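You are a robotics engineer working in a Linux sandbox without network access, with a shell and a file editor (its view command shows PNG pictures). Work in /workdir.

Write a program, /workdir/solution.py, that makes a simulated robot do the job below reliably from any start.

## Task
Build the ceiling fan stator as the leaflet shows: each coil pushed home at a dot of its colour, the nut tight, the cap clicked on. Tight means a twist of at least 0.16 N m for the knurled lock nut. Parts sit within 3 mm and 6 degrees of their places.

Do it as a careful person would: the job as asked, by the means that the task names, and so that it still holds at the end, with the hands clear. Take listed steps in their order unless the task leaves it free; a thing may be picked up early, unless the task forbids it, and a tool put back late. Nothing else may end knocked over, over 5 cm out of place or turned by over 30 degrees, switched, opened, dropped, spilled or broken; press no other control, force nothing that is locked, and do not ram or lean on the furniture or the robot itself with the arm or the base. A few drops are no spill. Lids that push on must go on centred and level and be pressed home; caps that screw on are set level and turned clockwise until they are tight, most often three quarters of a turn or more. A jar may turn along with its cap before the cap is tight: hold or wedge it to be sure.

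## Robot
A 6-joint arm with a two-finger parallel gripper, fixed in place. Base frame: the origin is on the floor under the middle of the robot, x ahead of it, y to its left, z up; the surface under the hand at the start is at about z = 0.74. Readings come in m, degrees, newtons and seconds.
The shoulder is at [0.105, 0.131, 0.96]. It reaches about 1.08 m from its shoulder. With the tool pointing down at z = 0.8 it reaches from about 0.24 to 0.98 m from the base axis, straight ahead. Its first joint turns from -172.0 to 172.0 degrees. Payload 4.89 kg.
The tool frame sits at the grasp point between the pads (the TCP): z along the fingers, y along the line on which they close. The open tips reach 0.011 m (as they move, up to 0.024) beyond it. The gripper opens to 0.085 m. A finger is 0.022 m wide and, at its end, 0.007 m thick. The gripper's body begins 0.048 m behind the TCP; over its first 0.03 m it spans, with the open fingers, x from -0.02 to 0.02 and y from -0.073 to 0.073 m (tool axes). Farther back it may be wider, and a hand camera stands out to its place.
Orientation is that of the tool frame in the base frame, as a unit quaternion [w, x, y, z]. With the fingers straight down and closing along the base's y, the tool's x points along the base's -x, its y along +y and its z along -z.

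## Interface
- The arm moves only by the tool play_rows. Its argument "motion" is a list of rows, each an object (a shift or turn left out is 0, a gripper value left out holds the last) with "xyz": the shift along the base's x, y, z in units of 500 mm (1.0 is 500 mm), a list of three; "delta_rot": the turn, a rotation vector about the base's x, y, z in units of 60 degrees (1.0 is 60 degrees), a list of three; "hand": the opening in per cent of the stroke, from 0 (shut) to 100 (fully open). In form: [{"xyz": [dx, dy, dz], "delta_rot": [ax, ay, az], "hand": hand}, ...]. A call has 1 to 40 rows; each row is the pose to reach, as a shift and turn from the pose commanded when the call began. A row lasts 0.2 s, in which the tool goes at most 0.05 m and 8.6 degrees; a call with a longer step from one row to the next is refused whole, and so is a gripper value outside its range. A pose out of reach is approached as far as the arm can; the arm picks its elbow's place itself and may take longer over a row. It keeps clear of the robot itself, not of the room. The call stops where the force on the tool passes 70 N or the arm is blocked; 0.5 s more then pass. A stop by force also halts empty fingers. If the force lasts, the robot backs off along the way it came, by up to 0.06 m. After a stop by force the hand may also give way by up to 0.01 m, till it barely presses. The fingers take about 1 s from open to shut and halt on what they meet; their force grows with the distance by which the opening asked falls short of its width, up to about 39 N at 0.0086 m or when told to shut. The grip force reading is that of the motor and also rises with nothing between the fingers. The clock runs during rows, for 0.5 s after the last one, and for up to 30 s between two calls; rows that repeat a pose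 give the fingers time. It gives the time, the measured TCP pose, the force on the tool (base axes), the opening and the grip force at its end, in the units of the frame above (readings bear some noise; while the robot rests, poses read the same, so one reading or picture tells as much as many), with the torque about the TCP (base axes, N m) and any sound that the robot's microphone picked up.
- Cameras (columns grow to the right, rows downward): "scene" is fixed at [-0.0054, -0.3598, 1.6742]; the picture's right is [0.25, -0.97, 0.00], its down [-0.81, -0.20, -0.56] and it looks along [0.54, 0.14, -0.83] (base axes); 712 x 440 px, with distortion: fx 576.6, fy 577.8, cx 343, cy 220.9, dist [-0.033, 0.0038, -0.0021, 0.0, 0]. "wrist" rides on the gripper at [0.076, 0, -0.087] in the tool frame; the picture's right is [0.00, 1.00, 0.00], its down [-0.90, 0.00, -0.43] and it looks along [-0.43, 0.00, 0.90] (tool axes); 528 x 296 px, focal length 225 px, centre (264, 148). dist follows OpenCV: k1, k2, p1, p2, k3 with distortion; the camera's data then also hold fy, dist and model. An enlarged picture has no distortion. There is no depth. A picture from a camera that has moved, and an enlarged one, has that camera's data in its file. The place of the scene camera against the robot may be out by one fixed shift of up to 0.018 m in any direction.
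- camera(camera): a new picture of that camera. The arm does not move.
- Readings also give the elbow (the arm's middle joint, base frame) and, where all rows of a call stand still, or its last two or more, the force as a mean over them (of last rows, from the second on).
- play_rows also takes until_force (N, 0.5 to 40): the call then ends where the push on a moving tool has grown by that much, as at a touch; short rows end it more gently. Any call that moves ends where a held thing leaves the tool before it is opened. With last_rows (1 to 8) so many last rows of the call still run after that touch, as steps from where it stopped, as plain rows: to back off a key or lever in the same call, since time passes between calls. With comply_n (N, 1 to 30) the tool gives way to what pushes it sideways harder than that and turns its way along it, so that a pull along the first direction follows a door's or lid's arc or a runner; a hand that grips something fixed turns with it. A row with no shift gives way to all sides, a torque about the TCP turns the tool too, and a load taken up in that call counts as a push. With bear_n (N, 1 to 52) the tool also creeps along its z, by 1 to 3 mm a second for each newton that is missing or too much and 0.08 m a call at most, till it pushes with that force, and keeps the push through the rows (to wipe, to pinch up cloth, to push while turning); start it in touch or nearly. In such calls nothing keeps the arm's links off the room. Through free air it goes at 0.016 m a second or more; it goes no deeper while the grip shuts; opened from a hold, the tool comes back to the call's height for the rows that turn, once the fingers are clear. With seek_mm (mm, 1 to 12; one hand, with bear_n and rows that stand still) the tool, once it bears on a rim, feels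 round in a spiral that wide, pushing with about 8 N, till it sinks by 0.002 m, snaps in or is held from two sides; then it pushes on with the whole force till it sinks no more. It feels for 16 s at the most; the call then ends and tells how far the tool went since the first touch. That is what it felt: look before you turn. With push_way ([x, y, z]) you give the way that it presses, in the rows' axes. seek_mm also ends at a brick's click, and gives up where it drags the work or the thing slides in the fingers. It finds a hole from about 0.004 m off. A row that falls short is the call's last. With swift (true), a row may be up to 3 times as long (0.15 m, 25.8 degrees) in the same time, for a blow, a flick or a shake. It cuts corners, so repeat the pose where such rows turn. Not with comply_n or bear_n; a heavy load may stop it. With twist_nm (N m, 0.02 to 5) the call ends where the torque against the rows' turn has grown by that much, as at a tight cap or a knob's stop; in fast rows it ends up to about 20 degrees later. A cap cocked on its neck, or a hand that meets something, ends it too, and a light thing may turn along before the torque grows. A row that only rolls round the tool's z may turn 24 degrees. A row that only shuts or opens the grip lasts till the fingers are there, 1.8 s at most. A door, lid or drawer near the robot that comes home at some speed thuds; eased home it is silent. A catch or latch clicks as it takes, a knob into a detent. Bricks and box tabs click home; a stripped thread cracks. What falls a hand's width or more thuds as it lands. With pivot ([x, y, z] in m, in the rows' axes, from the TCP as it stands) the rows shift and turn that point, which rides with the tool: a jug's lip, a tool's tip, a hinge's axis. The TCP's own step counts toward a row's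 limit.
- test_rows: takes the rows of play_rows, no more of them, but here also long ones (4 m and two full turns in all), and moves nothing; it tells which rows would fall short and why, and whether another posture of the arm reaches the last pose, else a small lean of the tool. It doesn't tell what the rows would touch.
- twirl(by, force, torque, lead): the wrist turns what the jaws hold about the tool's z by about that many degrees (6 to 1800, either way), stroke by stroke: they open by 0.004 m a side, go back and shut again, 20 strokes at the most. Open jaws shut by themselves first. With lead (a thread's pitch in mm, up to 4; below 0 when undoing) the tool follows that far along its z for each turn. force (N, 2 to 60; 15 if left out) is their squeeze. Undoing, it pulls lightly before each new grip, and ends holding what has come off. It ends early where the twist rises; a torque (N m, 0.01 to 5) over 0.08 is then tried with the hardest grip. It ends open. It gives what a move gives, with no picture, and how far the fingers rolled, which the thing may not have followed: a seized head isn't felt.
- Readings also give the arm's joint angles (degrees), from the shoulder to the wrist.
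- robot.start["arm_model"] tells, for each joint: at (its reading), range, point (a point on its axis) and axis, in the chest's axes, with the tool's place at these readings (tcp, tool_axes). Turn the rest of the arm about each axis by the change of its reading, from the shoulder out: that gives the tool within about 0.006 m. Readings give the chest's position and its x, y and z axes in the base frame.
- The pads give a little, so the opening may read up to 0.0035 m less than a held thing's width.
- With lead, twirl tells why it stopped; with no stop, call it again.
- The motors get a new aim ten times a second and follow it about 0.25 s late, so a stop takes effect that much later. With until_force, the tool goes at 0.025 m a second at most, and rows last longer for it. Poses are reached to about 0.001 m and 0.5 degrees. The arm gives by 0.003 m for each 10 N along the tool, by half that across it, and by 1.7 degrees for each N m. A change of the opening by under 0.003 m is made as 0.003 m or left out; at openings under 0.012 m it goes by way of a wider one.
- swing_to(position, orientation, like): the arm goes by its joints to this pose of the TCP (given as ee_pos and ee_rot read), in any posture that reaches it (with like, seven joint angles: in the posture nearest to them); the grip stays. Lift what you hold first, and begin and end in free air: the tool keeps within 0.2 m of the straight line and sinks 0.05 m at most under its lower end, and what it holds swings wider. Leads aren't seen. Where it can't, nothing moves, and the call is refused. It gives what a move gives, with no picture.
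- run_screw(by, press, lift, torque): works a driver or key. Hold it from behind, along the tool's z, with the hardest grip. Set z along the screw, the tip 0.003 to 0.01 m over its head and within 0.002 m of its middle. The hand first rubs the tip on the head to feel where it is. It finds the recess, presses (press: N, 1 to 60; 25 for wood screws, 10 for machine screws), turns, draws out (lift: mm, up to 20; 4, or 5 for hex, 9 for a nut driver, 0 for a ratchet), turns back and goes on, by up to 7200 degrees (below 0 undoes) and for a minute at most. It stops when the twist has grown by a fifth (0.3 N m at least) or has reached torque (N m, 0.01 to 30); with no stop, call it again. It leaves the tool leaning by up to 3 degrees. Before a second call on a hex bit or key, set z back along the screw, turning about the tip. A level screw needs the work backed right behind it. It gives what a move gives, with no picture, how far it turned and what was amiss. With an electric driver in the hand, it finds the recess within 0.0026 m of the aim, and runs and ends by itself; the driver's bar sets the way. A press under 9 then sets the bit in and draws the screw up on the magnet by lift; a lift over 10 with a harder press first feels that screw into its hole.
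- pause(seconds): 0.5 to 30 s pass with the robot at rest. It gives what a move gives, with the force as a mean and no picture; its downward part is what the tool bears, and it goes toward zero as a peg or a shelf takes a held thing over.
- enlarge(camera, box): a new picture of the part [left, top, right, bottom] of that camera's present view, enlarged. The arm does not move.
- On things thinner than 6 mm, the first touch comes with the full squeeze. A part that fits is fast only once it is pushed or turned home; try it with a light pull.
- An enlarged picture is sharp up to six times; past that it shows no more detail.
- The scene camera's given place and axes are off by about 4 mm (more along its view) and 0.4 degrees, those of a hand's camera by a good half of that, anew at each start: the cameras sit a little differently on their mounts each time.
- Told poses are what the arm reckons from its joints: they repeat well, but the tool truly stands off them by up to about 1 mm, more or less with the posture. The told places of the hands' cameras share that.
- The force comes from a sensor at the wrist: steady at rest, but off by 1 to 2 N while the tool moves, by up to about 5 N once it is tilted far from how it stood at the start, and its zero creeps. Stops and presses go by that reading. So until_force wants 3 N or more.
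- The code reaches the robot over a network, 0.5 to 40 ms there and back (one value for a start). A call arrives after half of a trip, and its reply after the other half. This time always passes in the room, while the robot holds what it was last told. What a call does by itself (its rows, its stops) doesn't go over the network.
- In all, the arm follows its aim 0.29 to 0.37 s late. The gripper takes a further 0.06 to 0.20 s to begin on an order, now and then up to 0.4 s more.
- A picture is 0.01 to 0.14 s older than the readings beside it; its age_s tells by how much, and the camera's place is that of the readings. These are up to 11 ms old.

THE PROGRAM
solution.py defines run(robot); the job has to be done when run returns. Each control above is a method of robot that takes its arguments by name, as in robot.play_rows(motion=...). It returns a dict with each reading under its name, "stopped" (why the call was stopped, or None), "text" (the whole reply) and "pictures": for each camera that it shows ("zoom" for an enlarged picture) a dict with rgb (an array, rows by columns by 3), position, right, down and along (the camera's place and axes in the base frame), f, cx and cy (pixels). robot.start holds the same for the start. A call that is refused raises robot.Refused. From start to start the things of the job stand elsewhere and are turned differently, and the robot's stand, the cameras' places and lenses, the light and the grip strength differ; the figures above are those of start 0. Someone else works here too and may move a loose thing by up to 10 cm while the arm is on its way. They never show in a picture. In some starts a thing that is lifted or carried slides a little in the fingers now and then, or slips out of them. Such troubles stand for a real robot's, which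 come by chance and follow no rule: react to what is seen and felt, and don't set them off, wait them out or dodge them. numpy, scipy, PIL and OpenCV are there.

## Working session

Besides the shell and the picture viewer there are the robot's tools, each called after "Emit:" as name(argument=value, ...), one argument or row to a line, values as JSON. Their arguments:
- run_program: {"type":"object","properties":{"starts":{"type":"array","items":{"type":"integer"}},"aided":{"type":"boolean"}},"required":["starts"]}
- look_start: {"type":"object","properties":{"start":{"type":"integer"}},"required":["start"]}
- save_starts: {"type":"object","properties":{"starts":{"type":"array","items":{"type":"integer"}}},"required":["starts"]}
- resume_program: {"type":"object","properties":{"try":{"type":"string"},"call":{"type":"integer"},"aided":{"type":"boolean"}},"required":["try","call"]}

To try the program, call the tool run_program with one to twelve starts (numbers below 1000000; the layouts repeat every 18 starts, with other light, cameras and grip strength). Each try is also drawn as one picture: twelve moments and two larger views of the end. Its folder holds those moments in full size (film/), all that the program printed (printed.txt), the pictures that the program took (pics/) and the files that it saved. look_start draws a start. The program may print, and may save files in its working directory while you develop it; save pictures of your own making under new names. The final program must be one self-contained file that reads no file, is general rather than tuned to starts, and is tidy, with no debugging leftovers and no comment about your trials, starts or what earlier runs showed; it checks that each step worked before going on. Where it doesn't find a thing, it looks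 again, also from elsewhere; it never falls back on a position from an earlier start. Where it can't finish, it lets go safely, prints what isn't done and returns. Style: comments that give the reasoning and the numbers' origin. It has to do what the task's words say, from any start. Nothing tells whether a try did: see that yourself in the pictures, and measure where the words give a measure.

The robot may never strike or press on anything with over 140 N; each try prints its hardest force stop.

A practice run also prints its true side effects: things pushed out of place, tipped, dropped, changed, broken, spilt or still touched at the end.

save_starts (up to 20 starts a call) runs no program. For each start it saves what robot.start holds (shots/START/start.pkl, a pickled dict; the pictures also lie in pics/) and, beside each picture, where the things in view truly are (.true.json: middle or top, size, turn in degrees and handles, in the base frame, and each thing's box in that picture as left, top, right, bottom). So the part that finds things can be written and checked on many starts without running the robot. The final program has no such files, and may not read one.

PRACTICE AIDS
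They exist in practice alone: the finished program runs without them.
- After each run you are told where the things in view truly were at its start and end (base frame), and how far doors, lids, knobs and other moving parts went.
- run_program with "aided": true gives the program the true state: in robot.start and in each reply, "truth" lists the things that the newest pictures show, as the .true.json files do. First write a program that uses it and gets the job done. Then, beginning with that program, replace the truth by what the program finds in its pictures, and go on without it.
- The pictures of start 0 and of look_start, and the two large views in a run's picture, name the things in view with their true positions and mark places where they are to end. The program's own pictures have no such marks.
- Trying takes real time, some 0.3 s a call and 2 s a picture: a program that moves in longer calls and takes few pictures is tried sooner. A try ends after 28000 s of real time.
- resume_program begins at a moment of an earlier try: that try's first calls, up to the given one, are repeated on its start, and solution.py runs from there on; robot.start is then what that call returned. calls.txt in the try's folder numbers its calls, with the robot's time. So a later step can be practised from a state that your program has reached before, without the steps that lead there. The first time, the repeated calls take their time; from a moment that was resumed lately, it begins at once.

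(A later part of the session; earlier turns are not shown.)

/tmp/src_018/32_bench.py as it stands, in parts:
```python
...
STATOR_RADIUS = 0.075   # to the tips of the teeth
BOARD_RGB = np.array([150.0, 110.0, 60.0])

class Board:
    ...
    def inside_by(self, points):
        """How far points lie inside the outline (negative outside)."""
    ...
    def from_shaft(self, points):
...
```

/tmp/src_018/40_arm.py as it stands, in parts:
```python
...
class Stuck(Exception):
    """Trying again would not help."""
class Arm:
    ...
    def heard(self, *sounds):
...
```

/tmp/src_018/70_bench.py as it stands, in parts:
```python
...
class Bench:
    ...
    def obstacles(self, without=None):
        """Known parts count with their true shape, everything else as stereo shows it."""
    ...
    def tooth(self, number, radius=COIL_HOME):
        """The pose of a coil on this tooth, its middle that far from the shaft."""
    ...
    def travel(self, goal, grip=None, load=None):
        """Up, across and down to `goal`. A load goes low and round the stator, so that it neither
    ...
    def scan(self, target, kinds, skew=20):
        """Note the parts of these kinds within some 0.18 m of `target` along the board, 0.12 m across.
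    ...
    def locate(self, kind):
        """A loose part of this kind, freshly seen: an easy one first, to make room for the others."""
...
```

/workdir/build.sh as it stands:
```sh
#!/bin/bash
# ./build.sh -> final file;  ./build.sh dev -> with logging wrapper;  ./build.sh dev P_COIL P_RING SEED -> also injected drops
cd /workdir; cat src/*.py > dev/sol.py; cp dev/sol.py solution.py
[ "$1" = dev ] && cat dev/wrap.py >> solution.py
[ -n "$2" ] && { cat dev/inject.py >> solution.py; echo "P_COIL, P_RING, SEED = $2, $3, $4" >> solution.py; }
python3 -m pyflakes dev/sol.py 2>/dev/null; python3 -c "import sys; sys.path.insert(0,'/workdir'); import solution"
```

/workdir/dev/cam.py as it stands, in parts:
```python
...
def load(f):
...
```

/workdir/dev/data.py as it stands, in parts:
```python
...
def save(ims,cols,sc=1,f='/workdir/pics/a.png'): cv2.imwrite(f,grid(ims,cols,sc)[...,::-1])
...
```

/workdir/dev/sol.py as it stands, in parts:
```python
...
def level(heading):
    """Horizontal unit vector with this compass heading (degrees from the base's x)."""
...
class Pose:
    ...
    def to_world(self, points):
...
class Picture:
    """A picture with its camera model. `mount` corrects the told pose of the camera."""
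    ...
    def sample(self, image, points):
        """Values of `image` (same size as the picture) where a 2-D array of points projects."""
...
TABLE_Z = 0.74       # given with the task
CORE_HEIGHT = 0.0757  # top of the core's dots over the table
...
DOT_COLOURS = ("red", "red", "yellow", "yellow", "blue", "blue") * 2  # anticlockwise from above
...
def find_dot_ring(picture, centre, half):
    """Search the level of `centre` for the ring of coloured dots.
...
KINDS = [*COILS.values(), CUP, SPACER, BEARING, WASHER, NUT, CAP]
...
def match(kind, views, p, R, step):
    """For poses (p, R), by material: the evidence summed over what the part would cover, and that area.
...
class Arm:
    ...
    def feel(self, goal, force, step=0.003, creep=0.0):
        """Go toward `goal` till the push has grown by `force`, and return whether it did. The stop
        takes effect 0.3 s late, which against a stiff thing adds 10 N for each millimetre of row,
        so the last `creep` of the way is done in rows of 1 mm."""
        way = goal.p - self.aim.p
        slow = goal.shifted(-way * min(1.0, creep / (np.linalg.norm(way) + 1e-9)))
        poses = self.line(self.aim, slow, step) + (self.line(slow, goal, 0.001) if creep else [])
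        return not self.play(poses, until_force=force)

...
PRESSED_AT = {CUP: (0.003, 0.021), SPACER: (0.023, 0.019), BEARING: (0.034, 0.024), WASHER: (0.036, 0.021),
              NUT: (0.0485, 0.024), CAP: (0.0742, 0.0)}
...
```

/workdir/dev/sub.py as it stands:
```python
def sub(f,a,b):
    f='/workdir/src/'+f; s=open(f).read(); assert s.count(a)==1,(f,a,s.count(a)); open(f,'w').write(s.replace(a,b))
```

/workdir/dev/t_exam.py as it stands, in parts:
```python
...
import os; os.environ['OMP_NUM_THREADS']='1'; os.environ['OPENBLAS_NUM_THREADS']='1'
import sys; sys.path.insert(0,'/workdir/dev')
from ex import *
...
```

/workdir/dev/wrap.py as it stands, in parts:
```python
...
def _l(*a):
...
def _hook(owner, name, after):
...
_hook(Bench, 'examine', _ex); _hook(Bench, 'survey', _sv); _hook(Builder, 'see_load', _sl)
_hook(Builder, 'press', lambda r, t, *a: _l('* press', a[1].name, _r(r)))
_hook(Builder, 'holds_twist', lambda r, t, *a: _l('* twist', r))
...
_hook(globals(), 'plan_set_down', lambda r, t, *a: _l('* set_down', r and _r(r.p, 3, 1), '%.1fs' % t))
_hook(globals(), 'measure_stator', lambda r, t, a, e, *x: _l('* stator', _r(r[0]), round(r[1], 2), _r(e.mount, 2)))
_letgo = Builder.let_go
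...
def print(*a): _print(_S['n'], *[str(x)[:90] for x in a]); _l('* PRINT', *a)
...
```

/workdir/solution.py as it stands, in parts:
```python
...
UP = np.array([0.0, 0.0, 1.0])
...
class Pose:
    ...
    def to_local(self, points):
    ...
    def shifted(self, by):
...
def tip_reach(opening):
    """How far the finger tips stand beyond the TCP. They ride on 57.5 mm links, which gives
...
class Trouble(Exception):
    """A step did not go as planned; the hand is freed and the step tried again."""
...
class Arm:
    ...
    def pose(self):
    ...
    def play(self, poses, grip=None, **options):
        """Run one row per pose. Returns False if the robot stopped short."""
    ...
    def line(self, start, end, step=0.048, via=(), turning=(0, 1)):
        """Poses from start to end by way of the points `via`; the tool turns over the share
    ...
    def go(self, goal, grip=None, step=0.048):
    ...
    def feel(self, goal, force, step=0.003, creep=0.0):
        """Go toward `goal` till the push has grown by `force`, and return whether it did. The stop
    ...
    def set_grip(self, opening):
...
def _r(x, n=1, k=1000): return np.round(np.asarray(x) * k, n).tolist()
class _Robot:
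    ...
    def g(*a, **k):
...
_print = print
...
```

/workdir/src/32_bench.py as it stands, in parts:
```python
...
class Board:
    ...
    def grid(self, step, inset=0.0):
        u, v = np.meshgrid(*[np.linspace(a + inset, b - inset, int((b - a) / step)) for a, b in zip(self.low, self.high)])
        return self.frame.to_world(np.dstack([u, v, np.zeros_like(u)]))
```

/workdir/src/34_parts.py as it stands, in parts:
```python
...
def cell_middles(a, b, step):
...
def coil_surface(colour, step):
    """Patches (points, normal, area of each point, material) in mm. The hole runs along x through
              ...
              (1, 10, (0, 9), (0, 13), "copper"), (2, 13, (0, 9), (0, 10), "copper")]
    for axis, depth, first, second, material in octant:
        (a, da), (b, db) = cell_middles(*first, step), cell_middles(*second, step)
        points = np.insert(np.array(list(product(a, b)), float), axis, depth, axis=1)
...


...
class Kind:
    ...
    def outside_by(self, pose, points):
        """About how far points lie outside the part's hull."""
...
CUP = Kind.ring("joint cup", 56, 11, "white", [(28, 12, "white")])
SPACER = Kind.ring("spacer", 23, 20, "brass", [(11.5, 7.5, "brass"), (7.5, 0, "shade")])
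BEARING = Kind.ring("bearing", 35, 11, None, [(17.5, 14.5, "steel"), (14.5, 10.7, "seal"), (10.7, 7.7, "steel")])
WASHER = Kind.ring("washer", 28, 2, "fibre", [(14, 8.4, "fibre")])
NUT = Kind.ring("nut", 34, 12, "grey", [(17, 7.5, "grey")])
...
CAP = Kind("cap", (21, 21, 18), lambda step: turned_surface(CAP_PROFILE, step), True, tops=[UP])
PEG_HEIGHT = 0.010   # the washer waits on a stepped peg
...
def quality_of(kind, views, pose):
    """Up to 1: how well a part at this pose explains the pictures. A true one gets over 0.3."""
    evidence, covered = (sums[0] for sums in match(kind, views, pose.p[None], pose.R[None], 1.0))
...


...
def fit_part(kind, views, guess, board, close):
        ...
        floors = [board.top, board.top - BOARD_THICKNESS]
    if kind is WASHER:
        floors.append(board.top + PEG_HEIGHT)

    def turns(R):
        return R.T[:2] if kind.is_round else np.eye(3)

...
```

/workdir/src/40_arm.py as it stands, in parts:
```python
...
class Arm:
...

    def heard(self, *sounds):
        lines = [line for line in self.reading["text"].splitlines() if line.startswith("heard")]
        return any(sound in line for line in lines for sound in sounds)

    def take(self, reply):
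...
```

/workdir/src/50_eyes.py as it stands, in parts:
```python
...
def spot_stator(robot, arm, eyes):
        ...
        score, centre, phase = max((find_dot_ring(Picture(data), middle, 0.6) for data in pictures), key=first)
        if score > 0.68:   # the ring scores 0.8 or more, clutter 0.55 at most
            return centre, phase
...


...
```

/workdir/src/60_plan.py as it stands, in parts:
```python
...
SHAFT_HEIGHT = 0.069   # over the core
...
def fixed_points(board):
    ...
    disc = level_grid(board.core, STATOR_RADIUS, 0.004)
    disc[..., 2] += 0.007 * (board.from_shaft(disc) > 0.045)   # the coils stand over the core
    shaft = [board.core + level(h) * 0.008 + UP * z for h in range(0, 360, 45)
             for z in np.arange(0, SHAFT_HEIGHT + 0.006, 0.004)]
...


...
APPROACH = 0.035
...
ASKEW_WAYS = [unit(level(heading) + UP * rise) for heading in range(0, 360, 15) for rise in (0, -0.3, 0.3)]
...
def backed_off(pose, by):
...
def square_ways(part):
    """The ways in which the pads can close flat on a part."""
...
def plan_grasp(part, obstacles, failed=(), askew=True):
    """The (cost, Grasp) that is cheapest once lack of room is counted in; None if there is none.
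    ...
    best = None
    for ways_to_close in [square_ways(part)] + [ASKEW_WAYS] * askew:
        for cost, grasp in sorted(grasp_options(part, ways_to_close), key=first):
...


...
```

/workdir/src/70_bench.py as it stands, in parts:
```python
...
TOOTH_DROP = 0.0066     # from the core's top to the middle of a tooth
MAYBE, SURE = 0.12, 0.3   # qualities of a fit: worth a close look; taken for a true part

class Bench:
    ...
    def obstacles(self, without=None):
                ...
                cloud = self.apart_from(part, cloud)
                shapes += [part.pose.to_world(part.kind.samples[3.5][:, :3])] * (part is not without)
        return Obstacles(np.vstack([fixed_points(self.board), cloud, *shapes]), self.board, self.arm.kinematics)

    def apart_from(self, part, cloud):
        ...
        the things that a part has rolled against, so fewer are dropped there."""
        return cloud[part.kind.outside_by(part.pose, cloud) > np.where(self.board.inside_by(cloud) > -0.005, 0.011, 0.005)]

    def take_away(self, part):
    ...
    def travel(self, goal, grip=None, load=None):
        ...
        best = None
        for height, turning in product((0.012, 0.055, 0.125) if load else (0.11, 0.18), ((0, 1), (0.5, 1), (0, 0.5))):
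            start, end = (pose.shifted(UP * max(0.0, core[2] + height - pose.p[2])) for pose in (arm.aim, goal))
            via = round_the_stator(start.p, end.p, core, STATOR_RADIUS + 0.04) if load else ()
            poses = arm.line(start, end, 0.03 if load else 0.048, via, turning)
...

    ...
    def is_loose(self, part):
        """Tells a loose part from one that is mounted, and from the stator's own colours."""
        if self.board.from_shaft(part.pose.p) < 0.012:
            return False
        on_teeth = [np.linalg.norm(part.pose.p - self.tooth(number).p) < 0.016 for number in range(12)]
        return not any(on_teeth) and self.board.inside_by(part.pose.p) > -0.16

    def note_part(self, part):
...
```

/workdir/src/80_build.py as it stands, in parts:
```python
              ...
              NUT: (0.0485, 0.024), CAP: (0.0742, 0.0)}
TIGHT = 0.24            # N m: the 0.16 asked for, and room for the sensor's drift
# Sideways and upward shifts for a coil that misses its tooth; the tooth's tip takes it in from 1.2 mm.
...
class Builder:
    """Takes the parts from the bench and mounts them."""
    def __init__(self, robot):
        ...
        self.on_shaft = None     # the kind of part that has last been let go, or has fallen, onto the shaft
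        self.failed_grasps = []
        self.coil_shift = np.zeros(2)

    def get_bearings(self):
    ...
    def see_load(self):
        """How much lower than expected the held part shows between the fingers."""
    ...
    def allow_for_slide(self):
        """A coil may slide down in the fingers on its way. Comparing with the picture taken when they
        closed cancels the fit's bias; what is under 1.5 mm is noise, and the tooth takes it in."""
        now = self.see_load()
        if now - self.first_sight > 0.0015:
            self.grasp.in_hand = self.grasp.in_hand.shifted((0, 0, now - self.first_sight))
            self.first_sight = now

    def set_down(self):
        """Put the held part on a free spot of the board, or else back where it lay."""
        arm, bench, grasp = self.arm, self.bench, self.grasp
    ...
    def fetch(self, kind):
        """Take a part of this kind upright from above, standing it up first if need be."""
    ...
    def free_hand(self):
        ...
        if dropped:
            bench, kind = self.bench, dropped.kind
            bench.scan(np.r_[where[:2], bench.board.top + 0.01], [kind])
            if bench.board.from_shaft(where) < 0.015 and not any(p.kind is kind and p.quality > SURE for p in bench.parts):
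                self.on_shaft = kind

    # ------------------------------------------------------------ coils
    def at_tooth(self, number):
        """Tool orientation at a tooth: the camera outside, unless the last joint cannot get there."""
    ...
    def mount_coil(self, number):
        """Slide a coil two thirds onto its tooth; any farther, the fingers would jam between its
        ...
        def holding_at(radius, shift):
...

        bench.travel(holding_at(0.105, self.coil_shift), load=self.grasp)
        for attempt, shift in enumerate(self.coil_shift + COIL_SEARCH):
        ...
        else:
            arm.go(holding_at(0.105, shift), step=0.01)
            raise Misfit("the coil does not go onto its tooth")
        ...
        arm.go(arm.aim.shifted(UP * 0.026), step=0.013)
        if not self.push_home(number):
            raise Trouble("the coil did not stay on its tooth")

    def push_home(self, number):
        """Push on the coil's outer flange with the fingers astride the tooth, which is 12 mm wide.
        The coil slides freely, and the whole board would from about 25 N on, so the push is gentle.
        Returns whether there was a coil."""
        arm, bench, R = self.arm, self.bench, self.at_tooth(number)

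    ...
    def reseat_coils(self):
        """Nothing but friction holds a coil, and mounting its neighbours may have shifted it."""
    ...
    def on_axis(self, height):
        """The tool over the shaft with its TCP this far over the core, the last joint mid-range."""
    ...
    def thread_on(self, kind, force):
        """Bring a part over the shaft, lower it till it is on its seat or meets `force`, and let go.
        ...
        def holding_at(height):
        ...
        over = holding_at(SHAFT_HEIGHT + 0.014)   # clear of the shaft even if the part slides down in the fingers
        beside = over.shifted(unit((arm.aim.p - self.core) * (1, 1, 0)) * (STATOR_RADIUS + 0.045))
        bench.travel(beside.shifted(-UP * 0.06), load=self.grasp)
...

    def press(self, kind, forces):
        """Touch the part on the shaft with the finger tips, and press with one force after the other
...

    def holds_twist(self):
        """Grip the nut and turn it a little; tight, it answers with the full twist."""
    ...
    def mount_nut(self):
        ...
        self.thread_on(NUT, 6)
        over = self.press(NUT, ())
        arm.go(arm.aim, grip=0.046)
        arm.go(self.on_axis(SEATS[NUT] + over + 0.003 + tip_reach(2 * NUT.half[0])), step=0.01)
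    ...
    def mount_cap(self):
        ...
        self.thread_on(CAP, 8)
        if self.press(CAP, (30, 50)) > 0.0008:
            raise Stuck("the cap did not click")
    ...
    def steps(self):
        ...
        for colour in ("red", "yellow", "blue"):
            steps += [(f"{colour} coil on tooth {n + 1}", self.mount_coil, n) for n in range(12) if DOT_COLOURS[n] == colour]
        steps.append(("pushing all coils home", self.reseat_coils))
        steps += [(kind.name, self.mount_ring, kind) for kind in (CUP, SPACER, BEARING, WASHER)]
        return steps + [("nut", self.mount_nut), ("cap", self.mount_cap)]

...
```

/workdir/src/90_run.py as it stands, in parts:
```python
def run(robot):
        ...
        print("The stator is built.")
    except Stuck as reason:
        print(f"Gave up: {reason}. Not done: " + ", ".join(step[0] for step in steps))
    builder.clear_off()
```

```bash
cd /workdir && python3 - <<'E'
import sys; sys.path.insert(0,'dev')
from sub import sub
f='70_bench.py'
sub(f,'''        for height, turning in product((0.012, 0.055, 0.125) if load else (0.11, 0.18), ((0, 1), (0.5, 1), (0, 0.5))):
''','''        heights = (0.012, 0.03, 0.055, 0.125) if load else (0.11, 0.18)   # of the TCP over the core
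        for height, turning in product(heights, ((0, 1), (0.5, 1), (0, 0.5))):
''')
sub(f,'''core, STATOR_RADIUS + 0.04) if load else ()''','''core, BYPASS) if load else ()''')
sub(f,'''MAYBE, SURE = 0.12, 0.3 ''','''BYPASS = STATOR_RADIUS + 0.05   # from the shaft to a hand that passes the coils at their own height
MAYBE, SURE = 0.12, 0.3 ''')
sub(f,'''        if self.board.from_shaft(part.pose.p) < 0.012:
            return False
        on_teeth = [np.linalg.norm(part.pose.p - self.tooth(number).p) < 0.016 for number in range(12)]
        return not any(on_teeth) and self.board.inside_by(part.pose.p) > -0.16
''','''        place = part.pose.p
        if self.board.from_shaft(place) < 0.012 or self.board.inside_by(place) < -0.16:
            return False
        return part.kind.is_round or all(np.linalg.norm(place - self.tooth(n).p) > 0.016 for n in range(12))
''')
f='34_parts.py'
sub(f,'''    if kind is WASHER:
        floors.append(board.top + PEG_HEIGHT)
''','''    if kind is WASHER:
        floors.append(board.top + PEG_HEIGHT)
    if board.from_shaft(guess) < STATOR_RADIUS:
        floors = [board.core[2], board.core[2] + COIL_RISE]
''')
sub('32_bench.py','''BOARD_RGB =''','''COIL_RISE = 0.0074      # of a mounted coil's flanges over the core
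BOARD_RGB =''')
sub('60_plan.py','''    disc[..., 2] += 0.007 * (board.from_shaft(disc) > 0.045)   # the coils stand over the core
''','''    disc[..., 2] += COIL_RISE * (board.from_shaft(disc) > 0.045)
''')
f='80_build.py'
sub(f,'''(STATOR_RADIUS + 0.045))''','''BYPASS)''')
sub(f,'''holding_at(0.105, self.coil_shift)''','''holding_at(0.11, self.coil_shift)''')
sub(f,'''holding_at(0.105, shift)''','''holding_at(0.11, shift)''')
sub(f,'''        closed cancels the fit's bias; what is under 1.5 mm is noise, and the tooth takes it in."""
        now = self.see_load()
        if now - self.first_sight > 0.0015:
            self.grasp.in_hand = self.grasp.in_hand.shifted((0, 0, now - self.first_sight))
            self.first_sight = now
''','''        closed cancels the fit's bias; what is under 1.5 mm is noise, and the tooth takes it in."""
        slide = self.see_load() - self.first_sight
        if slide > 0.0015:
            self.grasp.in_hand = self.grasp.in_hand.shifted((0, 0, slide))
            self.first_sight += slide
        if slide > 0.009:   # about half of what the pads held: the coil would tip over at the tooth
            raise Trouble("the coil has slid too far in the fingers")
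''')
E
./build.sh dev; cat >> solution.py <<'E'

def _run(robot):
    b = Builder(robot); arm = b.arm
    b.get_bearings(); b.fetch(WASHER); b.set_down()
    for name, pre, bear, ask, then in [('B', .040, 0, .026, None), ('C', .033, 8, .026, None), ('D', .033, 8, 0, None), ('E', .032, 15, .0255, 0), ('F', .034, 0, .0265, 0), ('G', .032, 15, 0, None), ('H', .034, 4, .025, None), ('A', .040, 0, 0, None)]:
        part = b.bench.locate(WASHER); g = plan_grasp(part, b.bench.obstacles(without=part))[1]
        above = backed_off(g.pose, APPROACH); b.bench.travel(above, grip=pre); arm.feel(g.pose, 5, step=0.005)
        if bear: arm.bear(bear, 2.0)
        z0 = arm.pose.p[2] - tip_reach(arm.opening) - b.bench.board.top
        o1 = arm.set_grip(ask); f1 = arm.reading['force'][2], arm.reading['grip_force']
        arm.play(arm.line(arm.aim, arm.aim.shifted(UP * .012), .004)); s1 = arm.reading['stopped']
        o2 = arm.set_grip(then) if then is not None else arm.opening
        arm.play(arm.line(arm.aim, above, .02) + [above] * 8); s2 = arm.reading['stopped']
        T = [t for t in robot.camera(camera='wrist')['truth'] if 'washer' in t['name']]
        _print(name, 'tips %.1f' % (z0 * 1000), o1, f1, bool(s1), o2, bool(s2), arm.opening, T and (_r(arm.pose.to_local(T[0]['centre']) - (0, 0, tip_reach(.028))), T[0]['tilt']))
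        arm.feel(g.pose, 4, step=0.003); arm.set_grip(.04); arm.go(above)
E
python3 -c "import solution"
```

```text
(no output)
```

Emit:
run_program(
  starts=[2,4,9],
  aided=true,
)

```text
start 2: the program ran to its end; ended at 392 s after 256 calls; force stops 0; side effects: none; picture: runs/020_start2/film.png
truly, at the start (base frame, m): red coil middle [0.901, -0.157, 0.766], turned 105.0 degrees; red coil middle [0.885, -0.097, 0.766], turned -79.0 degrees; yellow coil middle [0.94, 0.039, 0.751], turned -34.0 degrees; yellow coil middle [0.812, -0.129, 0.766], turned -78.0 degrees; blue coil middle [0.799, 0.092, 0.766], turned 126.0 degrees; blue coil middle [0.859, 0.025, 0.766], turned -45.0 degrees; red coil middle [0.732, 0.043, 0.766], turned -71.0 degrees; red coil middle [0.863, -0.034, 0.766], turned 178.0 degrees; yellow coil middle [0.781, -0.053, 0.766], turned -45.0 degrees; yellow coil middle [0.82, -0.014, 0.766], turned -45.0 degrees; blue coil middle [0.962, -0.101, 0.766], turned -75.0 degrees; blue coil middle [0.749, 0.003, 0.766], turned 39.0 degrees; joint cup middle [0.62, -0.418, 0.757], turned -31.0 degrees; shaft spacer middle [0.579, -0.277, 0.762], turned 18.0 degrees; shaft bearing middle [0.551, -0.325, 0.757], turned -135.0 degrees; fibre washer middle [0.498, -0.378, 0.763], turned -135.0 degrees
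truly, at the end (base frame, m): red coil middle [0.901, -0.157, 0.766], turned 105.0 degrees; red coil middle [0.885, -0.097, 0.766], turned -79.0 degrees; yellow coil middle [0.94, 0.039, 0.751], turned -34.0 degrees; yellow coil middle [0.812, -0.129, 0.766], turned -78.0 degrees; blue coil middle [0.799, 0.092, 0.766], turned 126.0 degrees; blue coil middle [0.859, 0.025, 0.766], turned -45.0 degrees; red coil middle [0.732, 0.043, 0.766], turned -71.0 degrees; red coil middle [0.863, -0.034, 0.766], turned 178.0 degrees; yellow coil middle [0.781, -0.053, 0.766], turned -45.0 degrees; yellow coil middle [0.82, -0.014, 0.766], turned -45.0 degrees; blue coil middle [0.962, -0.101, 0.766], turned -75.0 degrees; blue coil middle [0.749, 0.003, 0.766], turned 39.0 degrees; joint cup middle [0.62, -0.418, 0.757], turned -31.0 degrees; shaft spacer middle [0.579, -0.277, 0.762], turned 18.0 degrees; shaft bearing middle [0.552, -0.325, 0.757], turned -135.0 degrees; fibre washer middle [0.556, -0.193, 0.753], turned -98.0 degrees
B tips 0.1 0.0265 (4.1, 0.9) False 0.0258 False 0.0258 ([1.0, -0.5, 32.5], 0)
C tips -0.2 0.0258 (8.5, 0.7) False 0.0255 False 0.0255 ([-0.4, -0.8, 29.6], 0)
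D tips -0.4 0.0255 (8.4, 35.2) False 0.0255 False 0.0255 ([0.9, -1.1, -0.4], 0)
E tips -0.4 0.0269 (16.3, 1.3) True 0.0 False 0.0 ([1.0, -0.1, 33.0], 0)
F tips -0.2 0.0255 (3.0, 4.8) False 0.0255 False 0.0255 ([0.3, -0.2, 0.5], 0)
G tips -0.4 0.0255 (18.1, 31.8) False 0.0255 False 0.0255 ([1.4, -0.2, 0.3], 0)
H tips -0.3 0.0255 (5.1, 1.0) False 0.0255 False 0.0255 ([0.1, -0.4, -0.6], 0)
A tips -0.1 0.0252 (3.2, 34.8) False 0.0252 False 0.0252 ([-0.2, -0.2, -0.5], 0)

start 4: the program ran to its end; ended at 411 s after 278 calls; force stops 0; side effects: none; picture: runs/020_start4/film.png
truly, at the start (base frame, m): red coil middle [0.778, -0.316, 0.766], turned 62.0 degrees; red coil middle [0.799, -0.276, 0.766], turned -45.0 degrees; yellow coil middle [0.795, -0.195, 0.766], turned -135.0 degrees; yellow coil middle [0.718, -0.272, 0.766], turned -135.0 degrees; blue coil middle [0.676, -0.008, 0.751], turned -60.0 degrees; blue coil middle [0.776, -0.153, 0.766], turned 61.0 degrees; red coil middle [0.632, -0.112, 0.766], turned -152.0 degrees; red coil middle [0.757, -0.234, 0.766], turned -135.0 degrees; yellow coil middle [0.675, -0.23, 0.766], turned -45.0 degrees; yellow coil middle [0.714, -0.204, 0.766], turned 150.0 degrees; blue coil middle [0.864, -0.269, 0.766], turned -39.0 degrees; blue coil middle [0.603, -0.189, 0.766], turned 134.0 degrees; joint cup middle [0.522, -0.512, 0.757], turned -135.0 degrees; shaft spacer middle [0.437, -0.59, 0.762], turned 102.0 degrees; shaft bearing middle [0.468, -0.41, 0.757], turned 41.0 degrees; fibre washer middle [0.392, -0.555, 0.763], turned -135.0 degrees
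truly, at the end (base frame, m): red coil middle [0.778, -0.316, 0.766], turned 62.0 degrees; red coil middle [0.799, -0.276, 0.766], turned -45.0 degrees; yellow coil middle [0.795, -0.195, 0.766], turned -135.0 degrees; yellow coil middle [0.718, -0.272, 0.766], turned -135.0 degrees; blue coil middle [0.776, -0.153, 0.766], turned 61.0 degrees; red coil middle [0.632, -0.112, 0.766], turned -152.0 degrees; red coil middle [0.757, -0.234, 0.766], turned -135.0 degrees; yellow coil middle [0.675, -0.23, 0.766], turned -45.0 degrees; yellow coil middle [0.714, -0.204, 0.766], turned 150.0 degrees; blue coil middle [0.864, -0.269, 0.766], turned -39.0 degrees; blue coil middle [0.603, -0.189, 0.766], turned 135.0 degrees; joint cup middle [0.522, -0.512, 0.757], turned -134.0 degrees; shaft spacer middle [0.437, -0.59, 0.762], turned 102.0 degrees; shaft bearing middle [0.468, -0.41, 0.757], turned 41.0 degrees; fibre washer middle [0.446, -0.492, 0.753], turned -128.0 degrees; knurled lock nut middle [0.412, -0.46, 0.758], turned -7.0 degrees
B tips -0.3 0.0267 (1.7, 0.1) False 0.0267 False 0.0267 ([0.3, -5.7, 30.9], 0)
C tips -0.3 0.0177 (3.9, 0.5) True 0.0261 False 0.0261 ([0.3, 2.3, 31.4], 0)
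D tips -0.2 0.0 (15.1, 27.1) True 0.0 False 0.0 ([0.5, 0.1, 31.9], 0)
E tips -0.5 0.0255 (16.9, 1.4) False 0.0 False 0.0 ([20.1, 72.1, 25.5], 0)
F tips -0.3 0.0261 (5.7, 0.0) False 0.0 False 0.0 ([0.6, -0.2, 32.1], 0)
G tips -0.2 0.0255 (15.0, 37.4) False 0.0255 False 0.0255 ([0.8, 0.2, -1.5], 0)
H tips -0.2 0.0255 (5.7, 1.1) False 0.0255 False 0.0255 ([0.1, -0.6, -0.7], 1)
A tips -0.3 0.0255 (4.1, 37.9) False 0.0255 False 0.0255 ([1.0, 0.6, -0.7], 0)

start 9: the program ran to its end; ended at 383 s after 248 calls; force stops 0; side effects: none; picture: runs/020_start9/film.png
truly, at the start (base frame, m): red coil middle [0.834, -0.202, 0.766], turned 119.0 degrees; red coil middle [0.898, -0.167, 0.766], turned 53.0 degrees; yellow coil middle [0.875, -0.055, 0.766], turned -81.0 degrees; yellow coil middle [0.781, -0.157, 0.766], turned 59.0 degrees; blue coil middle [0.753, 0.104, 0.754], turned 59.0 degrees; blue coil middle [0.791, 0.0, 0.766], turned -159.0 degrees; red coil middle [0.693, 0.045, 0.754], turned -1.0 degrees; red coil middle [0.827, -0.092, 0.766], turned -135.0 degrees; yellow coil middle [0.729, -0.06, 0.766], turned 102.0 degrees; yellow coil middle [0.785, -0.049, 0.766], turned -45.0 degrees; blue coil middle [0.938, -0.121, 0.766], turned 42.0 degrees; blue coil middle [0.657, 0.022, 0.754], turned 44.0 degrees; joint cup middle [0.515, -0.508, 0.757], turned -72.0 degrees; shaft spacer middle [0.605, -0.363, 0.762], turned 78.0 degrees; shaft bearing middle [0.597, -0.447, 0.757], turned 168.0 degrees; fibre washer middle [0.463, -0.414, 0.763], turned -135.0 degrees
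truly, at the end (base frame, m): red coil middle [0.834, -0.202, 0.766], turned 119.0 degrees; red coil middle [0.898, -0.167, 0.766], turned 53.0 degrees; yellow coil middle [0.875, -0.055, 0.766], turned -81.0 degrees; yellow coil middle [0.781, -0.157, 0.766], turned 59.0 degrees; blue coil middle [0.753, 0.104, 0.754], turned 59.0 degrees; blue coil middle [0.791, 0.0, 0.766], turned -159.0 degrees; red coil middle [0.693, 0.045, 0.754], turned -1.0 degrees; red coil middle [0.827, -0.092, 0.766], turned -135.0 degrees; yellow coil middle [0.729, -0.06, 0.766], turned 102.0 degrees; yellow coil middle [0.785, -0.05, 0.766], turned -45.0 degrees; blue coil middle [0.938, -0.121, 0.766], turned 42.0 degrees; blue coil middle [0.657, 0.022, 0.754], turned 44.0 degrees; joint cup middle [0.515, -0.508, 0.757], turned -72.0 degrees; shaft spacer middle [0.605, -0.364, 0.762], turned 78.0 degrees; shaft bearing middle [0.597, -0.447, 0.757], turned 168.0 degrees; fibre washer middle [0.461, -0.389, 0.753], turned -84.0 degrees
B tips -0.3 0.0276 (3.2, 17.6) False 0.0276 True 0.026 ([-0.5, -5.9, 32.4], 0)
C tips -0.1 0.0264 (3.4, 0.1) False 0.026 False 0.026 ([1.3, 3.8, 31.0], 0)
D tips -0.0 0.0257 (7.9, 27.6) False 0.0257 False 0.0257 ([0.8, -0.1, -0.9], 0)
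E tips -0.2 0.0273 (15.0, 3.4) True 0.0 False 0.0 ([1.6, 1.9, 31.8], 0)
F tips -0.3 0.0257 (5.6, 2.5) False 0.0 False 0.0 ([1.1, 0.4, 31.3], 0)
G tips -0.5 0.0257 (17.8, 25.4) True 0.0053 False 0.0 ([3.7, 7.1, 32.3], 0)
H tips -0.2 0.0257 (6.2, 15.2) False 0.0251 False 0.0251 ([1.3, 2.4, 30.1], 0)
A tips -0.3 0.0257 (5.8, 28.6) True 0.0 False 0.0 ([0.6, 7.3, 31.5], 0)
```

```bash
cd /workdir && cat > /tmp/s3.py <<'E'
import sys; sys.path.insert(0,'/workdir/dev')
import re,glob,collections
from sol import *
D=collections.defaultdict(list)
for f in sorted(glob.glob('/workdir/runs/01[789]*/log.txt')):
    L=open(f).read().split('\n'); cz=None
    for i,l in enumerate(L):
        if l.startswith('* stator'): cz=eval(l[9:l.index(']')+1])[2]/1000
        m=re.match(r'\* press (.*) (\S+)$',l)
        if m:
            k={x.name:x for x in KINDS}[m[1]]; top,op=PRESSED_AT[k]; zs=[]
            for j in range(i-1,i-12,-1):
                if 'bear_n' in L[j] or 'until_force' in L[j]:
                    z=float(re.search(r'\} \[\S+ \S+ (\S+)\]',L[j])[1]); zs.append(round(1000*(z-tip_reach(op)-cz-top),1))
                if 'until_force' in L[j]: break
            D[m[1]].append(zs[::-1])
        if l.startswith('* END'):
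            E=eval(l[6:]); r=[e[1] for e in E if e[0] in('red','yel','blu') and e[1]<80]
            if len(r)>=11: D['end'].append((f.split('/')[-2][2:],min(r),max(r),max(min(e[3],180-e[3]) for e in E if e[1]<80)))
for k,v in D.items():
    if k=='end': print(v); continue
    print(k,'first',sorted(x[0] for x in v)); print('   last',sorted(x[-1] for x in v if len(x)>1),'n',collections.Counter(len(x) for x in v))
E
python3 /tmp/s3.py
```

```text
Traceback (most recent call last):
  File "/tmp/s3.py", line 11, in <module>
    k={x.name:x for x in KINDS}[m[1]]; top,op=PRESSED_AT[k]; zs=[]
      ~~~~~~~~~~~~~~~~~~~~~~~~~^^^^^^
KeyError: '-0.1'
```

```bash
cd /workdir && sed -i "s/01\[789\]/01[89]/" /tmp/s3.py && python3 /tmp/s3.py
```

```text
joint cup first [np.float64(-0.3), np.float64(-0.2), np.float64(-0.2), np.float64(-0.2), np.float64(0.0), np.float64(0.0), np.float64(0.0), np.float64(0.0), np.float64(0.0), np.float64(0.0), np.float64(0.1), np.float64(0.1), np.float64(0.1), np.float64(0.2), np.float64(0.2), np.float64(0.2), np.float64(0.2), np.float64(0.3), np.float64(0.3), np.float64(0.5), np.float64(0.5)]
   last [np.float64(-0.4), np.float64(-0.4), np.float64(-0.3), np.float64(-0.3), np.float64(-0.1), np.float64(-0.1), np.float64(-0.1), np.float64(-0.1), np.float64(-0.1), np.float64(-0.1), np.float64(-0.1), np.float64(-0.1), np.float64(0.0), np.float64(0.0), np.float64(0.0), np.float64(0.1), np.float64(0.1), np.float64(0.1), np.float64(0.2), np.float64(0.4), np.float64(0.4)] n Counter({2: 21})
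spacer first [np.float64(-1.0), np.float64(-1.0), np.float64(-0.9), np.float64(-0.9), np.float64(-0.9), np.float64(-0.7), np.float64(-0.7), np.float64(-0.7), np.float64(-0.5), np.float64(-0.5), np.float64(-0.5), np.float64(-0.4), np.float64(-0.4), np.float64(-0.4), np.float64(-0.3), np.float64(-0.2), np.float64(-0.2), np.float64(-0.2), np.float64(-0.2), np.float64(-0.1)]
   last [] n Counter({1: 20})
bearing first [np.float64(0.6), np.float64(1.5), np.float64(2.3), np.float64(25.6), np.float64(26.6), np.float64(27.3), np.float64(27.6), np.float64(27.7), np.float64(27.8), np.float64(27.8), np.float64(27.8), np.float64(27.9), np.float64(27.9), np.float64(28.2), np.float64(28.3), np.float64(28.5), np.float64(29.4), np.float64(29.7), np.float64(29.8), np.float64(29.8)]
   last [np.float64(-3.9), np.float64(-1.2), np.float64(-0.9), np.float64(-0.6), np.float64(-0.4), np.float64(-0.4), np.float64(-0.4), np.float64(-0.4), np.float64(-0.4), np.float64(-0.3), np.float64(-0.3), np.float64(-0.2), np.float64(-0.2), np.float64(-0.2), np.float64(-0.2), np.float64(-0.2), np.float64(-0.1), np.float64(-0.1), np.float64(-0.1), np.float64(0.4)] n Counter({3: 12, 2: 8})
washer first [np.float64(-0.3), np.float64(-0.3), np.float64(-0.3), np.float64(-0.3), np.float64(-0.2), np.float64(-0.2), np.float64(-0.2), np.float64(-0.2), np.float64(-0.1), np.float64(-0.1), np.float64(-0.1), np.float64(0.0), np.float64(0.0), np.float64(0.0), np.float64(0.1), np.float64(0.1), np.float64(0.1), np.float64(0.2), np.float64(0.3), np.float64(12.7)]
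   last [np.float64(-2.2), np.float64(-0.5), np.float64(-0.5), np.float64(-0.5), np.float64(-0.5), np.float64(-0.5), np.float64(-0.4), np.float64(-0.4), np.float64(-0.4), np.float64(-0.3), np.float64(-0.3), np.float64(-0.3), np.float64(-0.3), np.float64(-0.2), np.float64(-0.2), np.float64(-0.2), np.float64(-0.1), np.float64(-0.1), np.float64(0.0), np.float64(0.1)] n Counter({2: 19, 3: 1})
nut first [np.float64(-0.1), np.float64(-0.0), np.float64(-0.0), np.float64(-0.0), np.float64(-0.0), np.float64(0.1), np.float64(0.1), np.float64(0.1), np.float64(0.1), np.float64(0.1), np.float64(0.1), np.float64(0.2), np.float64(0.2), np.float64(0.2), np.float64(0.2), np.float64(0.2), np.float64(0.3), np.float64(0.3), np.float64(0.5), np.float64(0.6), np.float64(5.9), np.float64(6.0), np.float64(6.0), np.float64(6.0), np.float64(6.0), np.float64(6.1), np.float64(6.1), np.float64(6.1), np.float64(6.1), np.float64(6.1), np.float64(6.1), np.float64(6.1), np.float64(6.2), np.float64(6.2), np.float64(6.2), np.float64(6.2), np.float64(6.2), np.float64(6.3), np.float64(6.3), np.float64(6.4)]
   last [] n Counter({1: 40})
cap first [np.float64(1.3), np.float64(1.3), np.float64(1.4), np.float64(1.4), np.float64(1.5), np.float64(1.5), np.float64(1.5), np.float64(1.5), np.float64(1.6), np.float64(1.6), np.float64(1.6), np.float64(1.6), np.float64(1.6), np.float64(1.7), np.float64(1.7), np.float64(1.7), np.float64(1.7), np.float64(1.7), np.float64(1.8), np.float64(1.9)]
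   last [np.float64(-0.1), np.float64(-0.0), np.float64(-0.0), np.float64(0.1), np.float64(0.1), np.float64(0.1), np.float64(0.1), np.float64(0.2), np.float64(0.2), np.float64(0.2), np.float64(0.2), np.float64(0.2), np.float64(0.2), np.float64(0.2), np.float64(0.2), np.float64(0.3), np.float64(0.3), np.float64(0.3), np.float64(0.4), np.float64(0.5)] n Counter({2: 20})
[('8_start23', 57.6, 60.3, 0), ('8_start24', 58.2, 60.0, 0), ('8_start25', 58.0, 59.9, 0), ('8_start28', 58.6, 59.4, 0), ('8_start29', 58.4, 59.7, 0), ('8_start30', 58.0, 60.1, 0), ('8_start32', 57.5, 60.6, 0), ('8_start35', 58.3, 59.7, 0), ('8_start37', 58.2, 59.9, 0), ('8_start38', 58.4, 59.3, 0), ('8_start52', 58.0, 59.9, 0), ('9_start0', 58.6, 59.6, 0), ('9_start1', 58.4, 59.7, 0), ('9_start12', 58.9, 60.9, 0), ('9_start13', 58.0, 60.1, 0), ('9_start15', 57.9, 59.9, 0), ('9_start17', 58.1, 60.1, 0), ('9_start2', 57.8, 60.2, 0), ('9_start3', 58.6, 59.7, 0), ('9_start4', 58.3, 59.9, 0), ('9_start5', 58.1, 60.2, 0), ('9_start8', 58.6, 59.5, 0), ('9_start9', 57.7, 60.2, 0)]
```

```bash
cd /workdir && grep -B9 '^\* press bearing -[1-9]' runs/01[89]*/log.txt | cut -c9-250; grep -B14 '^\* press washer -[1-9]' runs/01[89]*/log.txt | cut -c9-250
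```

```text
_start29/log.txt-#645 1093.8 play_ 5  [0.7705, -0.3465, 0.939] [0.9, -1.3, -0.1] -0.05 0.0407 0.0 
_start29/log.txt-#646 1095.0 play_ 3  [0.7704, -0.3464, 0.939] [1.0, -1.8, 0.1] -0.05 0.0407 0.1 
_start29/log.txt-#647 1096.3 play_ 1  [0.7704, -0.3464, 0.9391] [1.0, -1.6, -0.1] -0.04 0.0238 0.0 
_start29/log.txt-#648 1099.1 play_ 17 {'until_force': 4} [0.7709, -0.3466, 0.902] [1.2, -1.7, 1.3] -0.02 0.0238 0.0 ['stopped in row 12: the force on the tool changed by as much as was asked; the commanded pose now lies on the r']
_start29/log.txt-#649 1102.8 play_ 15 {'bear_n': 30} [0.7709, -0.3466, 0.8852] [-2.9, 1.0, 23.7] -0.02 0.0241 1.5 
_start29/log.txt-#650 1107.1 play_ 15 {'bear_n': 50} [0.7712, -0.3466, 0.8703] [-8.0, 4.8, 47.0] -0.07 0.0428 18.6 
_start29/log.txt-#651 1109.6 play_ 1  [0.7719, -0.3462, 0.8742] [1.2, -1.2, 0.3] -0.04 0.0324 0.0 
_start29/log.txt-#652 1111.4 play_ 6  [0.7706, -0.3464, 0.9147] [0.7, -1.6, 0.2] -0.05 0.0324 0.0 
_start29/log.txt-#653 1112.7 play_ 3  [0.7703, -0.3473, 0.9389] [0.8, -1.3, -0.1] -0.05 0.0324 0.1 
_start29/log.txt:* press bearing -3.9

_start15/log.txt-* let go bearing [0.2, -0.0, 41.0]
_start15/log.txt-#803 1340.6 play_ 1  [0.735, -0.3118, 0.8822] [0.0, 0.3, 1.0] 0.01 0.0408 0.0 
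_start15/log.txt-#804 1342.2 play_ 5  [0.7349, -0.3119, 0.9389] [0.2, 0.1, 0.6] 0.0 0.0408 0.0 
_start15/log.txt-#805 1343.5 play_ 1  [0.7349, -0.3119, 0.9389] [0.1, 0.2, 0.3] 0.01 0.0237 0.0 
_start15/log.txt-#806 1346.3 play_ 18 {'until_force': 4} [0.7347, -0.3116, 0.9033] [0.5, -0.2, 2.0] 0.03 0.0237 0.0 ['stopped in row 12: the force on the tool changed by as much as was asked; the commanded pose now lies on the r']
_start15/log.txt-#807 1350.0 play_ 15 {'bear_n': 30} [0.7346, -0.3117, 0.8853] [-5.0, 3.6, 23.8] 0.04 0.0244 1.1 
_start15/log.txt-#808 1354.3 play_ 15 {'bear_n': 50} [0.7349, -0.3114, 0.8723] [-9.4, 8.7, 48.4] -0.03 0.0304 8.5 
_start15/log.txt-#809 1355.3 play_ 6  [0.7347, -0.3125, 0.8879] [-0.1, 0.0, 0.2] 0.01 0.0239 0.1 ['stopped in row 3: the held thing left the tool; the commanded pose is now the measured one']
_start15/log.txt-#810 1357.0 play_ 5  [0.7351, -0.3118, 0.9388] [0.2, 0.1, 0.0] 0.01 0.0239 0.0 
_start15/log.txt:* press bearing -1.3
_start17/log.txt-#656 1099.7 play_ 3  [0.6295, -0.3465, 0.9358] [-0.5, 0.4, -1.3] 0.01 0.0 31.2 
_start17/log.txt-#657 1101.4 play_ 5  [0.639, -0.3182, 1.016] [-0.2, 0.0, -0.8] 0.01 0.0853 0.0 
_start17/log.txt-#658 enlarge
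_start17/log.txt-#659 1103.0 play_ 4  [0.6143, -0.3725, 1.0162] [-0.5, 0.5, -0.7] 0.01 0.0853 0.1 
_start17/log.txt-#660 enlarge
_start17/log.txt-#661 1105.0 play_ 5  [0.629, -0.3468, 0.9385] [-0.6, 0.0, -0.5] 0.02 0.0853 0.1 
_start17/log.txt-#662 1106.3 play_ 3  [0.6289, -0.3469, 0.9386] [-0.8, -0.1, -0.7] 0.02 0.0853 0.0 
_start17/log.txt-#663 1108.2 play_ 1  [0.6289, -0.3469, 0.9386] [-0.6, 0.0, -0.6] 0.02 0.0218 0.1 
_start17/log.txt-#664 1111.8 play_ 17 {'until_force': 4} [0.6291, -0.3473, 0.8887] [-0.5, -1.6, 0.4] 0.0 0.0221 1.1 ['stopped in row 16: the force on the tool changed by as much as was asked; the commanded pose now lies on the r']
_start17/log.txt-#665 1115.5 play_ 15 {'bear_n': 10} [0.6297, -0.3463, 0.8804] [0.2, 3.7, 9.9] -0.01 0.0241 18.8 
_start17/log.txt-#666 1119.2 play_ 15 {'bear_n': 25} [0.63, -0.3465, 0.8738] [-1.9, 3.3, 24.6] 0.04 0.0241 18.7 
_start17/log.txt-#667 1120.4 play_ 6  [0.6278, -0.3465, 0.9262] [-0.4, 0.0, -1.2] 0.01 0.0207 0.1 ['stopped in row 5: the held thing left the tool; the commanded pose is now the measured one']
_start17/log.txt-#668 1121.7 play_ 3  [0.6288, -0.3469, 0.9391] [-0.4, 0.0, -0.5] 0.0 0.0207 0.0 
_start17/log.txt-#669 1123.0 play_ 3  [0.6287, -0.3462, 0.9392] [-0.3, 0.4, -0.8] 0.0 0.0207 0.0 
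_start17/log.txt:* press washer -2.2
```

```bash
cd /workdir && python3 - <<'E'
import sys; sys.path.insert(0,'dev')
from sub import sub
f='80_build.py'
s=open('src/'+f).read()
a=s.index('    def press(self, kind, forces):'); b=s.index('    def holds_twist(self):')
s=s[:a]+'''    def touch(self, kind, force=0):
        """Lower the finger tips onto the part on the shaft, press with `force`, and rise again.
        Returns how far over its seat they met it."""
        arm, (top, opening) = self.arm, PRESSED_AT[kind]
        tips = tip_reach(opening)
        clear = self.on_axis(SHAFT_HEIGHT + 0.03 + tips)
        if self.bench.board.from_shaft(arm.aim.p) > 0.005:
            self.bench.travel(clear)
        if np.linalg.norm(arm.aim.p - clear.p) > 0.001:
            arm.go(clear, step=0.02)
        arm.set_grip(opening)
        arm.feel(self.on_axis(top + tips - 0.003), 4, step=0.004)
        over = arm.pose.p[2] - tips - self.core[2] - top
        missing = over < -min(0.002, kind.half[2])
        if force and not missing:
            arm.bear(force, 4.0)
            self.clicked = arm.heard("snap")
        # Tips that have slid down beside the part must not lift it. Inside the cup, opening would.
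        if kind is not CUP:
            arm.set_grip(arm.opening + 0.008)
        arm.go(clear, step=0.02)
        if missing:
            self.on_shaft = None
            raise Trouble("the " + kind.name + " is not on the shaft")
        return over

    def press_home(self, kind, forces):
        """Press with one force after the other till the part has clicked or is on its seat, and return
        how far it stays over that. The fingers splay under load, so a light touch does the measuring."""
        for force in forces:
            self.touch(kind, force)
            over = 0.0 if self.clicked else self.touch(kind)
            if over < SEATED:
                break
        return over

    def mount_ring(self, kind):
        """Cup, spacer, bearing or washer. Only the bearing is a press fit, and it may take more than
        the 23 N at which a part slides in the fingers, so the tips finish the job. The spacer's
        wall is too thin to press on; the bearing pushes it home."""
        self.thread_on(kind, 18 if kind is BEARING else 8)
        if kind is SPACER:
            self.touch(kind)
            return
        over = self.press_home(kind, (30, 36, 45, 52) if kind is BEARING else (10, 25, 45))
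        if over > 2 * SEATED:
            raise Stuck(f"the {kind.name} stays {1000 * over:.1f} mm off its seat")

'''+s[b:]
open('src/'+f,'w').write(s)
sub(f,'''        over = self.press(NUT, ())
        arm.go(arm.aim, grip=0.046)''','''        over = self.touch(NUT)
        arm.go(arm.aim, grip=0.046)''')
sub(f,'''        over = self.press(NUT, ())
        if over > 0.002:''','''        over = self.touch(NUT)
        if over > 2 * SEATED:''')
sub(f,'''        if self.press(CAP, (30, 50)) > 0.0008:''','''        if self.press_home(CAP, (30, 45, 52)) >= SEATED:''')
sub(f,'''TIGHT = 0.24 ''','''SEATED = 0.001          # a touch tells heights to about half of this
TIGHT = 0.24 ''')
sub(f,'''        self.failed_grasps = []
''','''        self.shaken = False      # something has fallen near the coils since they were pushed home
        self.clicked = False     # the last press was answered by a snap
        self.failed_grasps = []
''')
sub(f,'''            bench, kind = self.bench, dropped.kind
            bench.scan(np.r_[where[:2], bench.board.top + 0.01], [kind])
            if bench.board.from_shaft(where) < 0.015 and not any(p.kind is kind and p.quality > SURE for p in bench.parts):
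                self.on_shaft = kind
''','''            bench, kind = self.bench, dropped.kind
            bench.scan(np.r_[where[:2], bench.board.top + 0.01], [kind])
            seen = any(part.kind is kind and part.quality > SURE for part in bench.parts)
            if bench.board.from_shaft(where) < 0.015 and not seen:
                self.on_shaft = kind
            self.shaken |= bench.board.from_shaft(where) < STATOR_RADIUS + kind.half[0]
''')
sub(f,'''            if not self.push_home(number):
                self.mount_coil(number)
''','''            if not self.push_home(number):
                self.mount_coil(number)
        self.shaken = False

    def recheck_coils(self):
        if self.shaken:
            self.reseat_coils()
''')
sub(f,'''        return steps + [("nut", self.mount_nut), ("cap", self.mount_cap)]''','''        return steps + [("nut", self.mount_nut), ("cap", self.mount_cap), ("last check", self.recheck_coils)]''')
sub(f,'''            steps += [(f"{colour} coil on tooth {n + 1}", self.mount_coil, n) for n in range(12) if DOT_COLOURS[n] == colour]
''','''            teeth = [number for number in range(12) if DOT_COLOURS[number] == colour]
            steps += [(f"{colour} coil on tooth {number + 1}", self.mount_coil, number) for number in teeth]
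''')
sub('90_run.py','''    except Stuck as reason:
''','''    except Exception as reason:   # whatever it is, the hand must not be left holding something
''')
f='60_plan.py'
sub(f,'''    for ways_to_close in [square_ways(part)] + [ASKEW_WAYS] * askew:''','''    for ways_to_close in (square_ways(part), ASKEW_WAYS if askew else []):''')
f='70_bench.py'
sub(f,'''                shapes += [part.pose.to_world(part.kind.samples[3.5][:, :3])] * (part is not without)
''','''                if part is not without:
                    shapes.append(part.pose.to_world(part.kind.samples[3.5][:, :3]))
''')
sub(f,'''        return cloud[part.kind.outside_by(part.pose, cloud) > np.where(self.board.inside_by(cloud) > -0.005, 0.011, 0.005)]
''','''        margin = np.where(self.board.inside_by(cloud) > -0.005, 0.011, 0.005)
        return cloud[part.kind.outside_by(part.pose, cloud) > margin]
''')
f='34_parts.py'
sub(f,'''    for axis, depth, first, second, material in octant:
        (a, da), (b, db) = cell_middles(*first, step), cell_middles(*second, step)''','''    for axis, depth, span_a, span_b, material in octant:
        (a, da), (b, db) = cell_middles(*span_a, step), cell_middles(*span_b, step)''')
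sub(f,'''how well a part at this pose explains the pictures. A true one gets over 0.3."""''','''the mean evidence over what a part at this pose would cover."""''')
sub('32_bench.py','''        u, v = np.meshgrid(*[np.linspace(a + inset, b - inset, int((b - a) / step)) for a, b in zip(self.low, self.high)])
''','''        u, v = np.meshgrid(*[np.linspace(a + inset, b - inset, int((b - a) / step))
                             for a, b in zip(self.low, self.high)])
''')
sub('50_eyes.py','''# the ring scores 0.8 or more, clutter 0.55 at most''','''# more than eight dots' worth; clutter may pass for half of the twelve''')
sub('40_arm.py','''    def heard(self, *sounds):
        lines = [line for line in self.reading["text"].splitlines() if line.startswith("heard")]
        return any(sound in line for line in lines for sound in sounds)
''','''    def heard(self, sound):
        return any(line.startswith("heard") and sound in line for line in self.reading["text"].splitlines())
''')
s=open('src/00_head.py').read()
open('src/00_head.py','w').write('''"""Builds the ceiling fan stator in the leaflet's order: the red, yellow and blue coils, each pushed
home on a tooth at a dot of its colour; then, on the shaft, the joint cup (open side up), the spacer,
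the bearing, the washer, the lock nut and the cap.

The ring of dots gives the stator's place and calibrates the hand camera. Loose parts are found by
fitting their shapes and colours to pictures, obstacles by stereo. Each part is looked at again just
before it is taken, and one that does not stand upright is first stood up on the board. Seats are
checked by touch, the nut by its twist and the cap by its click.

Units are metres, degrees and newtons. The sizes of the parts and of the stator are measured from
pictures; those of the hand come from its description.
"""
'''+s)
E
python3 - <<'E'
s=open('/workdir/dev/wrap.py').read()
s=s.replace("_hook(Builder, 'press', lambda r, t, *a: _l('* press', a[1].name, _r(r)))","_hook(Builder, 'touch', lambda r, t, *a: _l('* touch', a[1].name, a[2:], _r(r), a[0].clicked))")
open('/workdir/dev/wrap.py','w').write(s)
E
./build.sh dev; awk 'length>120{print FILENAME": "FNR": "length}' src/*.py; grep -n "self.press(" src/*.py
cat > /tmp/l1.py <<'E'
import sys; sys.path.insert(0,'/workdir/dev')
from ex import *
import json
ims=[]
for s in range(18):
    st=pickle.load(open(f'/workdir/shots/{s}/start.pkl','rb')); P=Picture(st['pictures']['scene'])
    sc,c,ph=find_dot_ring(P,np.array([.55,0,TABLE_Z+CORE_HEIGHT]),.6)
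    u,v=np.meshgrid(np.arange(.26,-.26,-.0018),np.arange(.36,.11,-.0018))
    G=np.r_[c[:2],.741]+u[...,None]*level(45)+v[...,None]*level(-45)
    ims.append(P.sample(P.rgb,G))
save(ims,4)
E
python3 /tmp/l1.py
```

```text
(no output)
```

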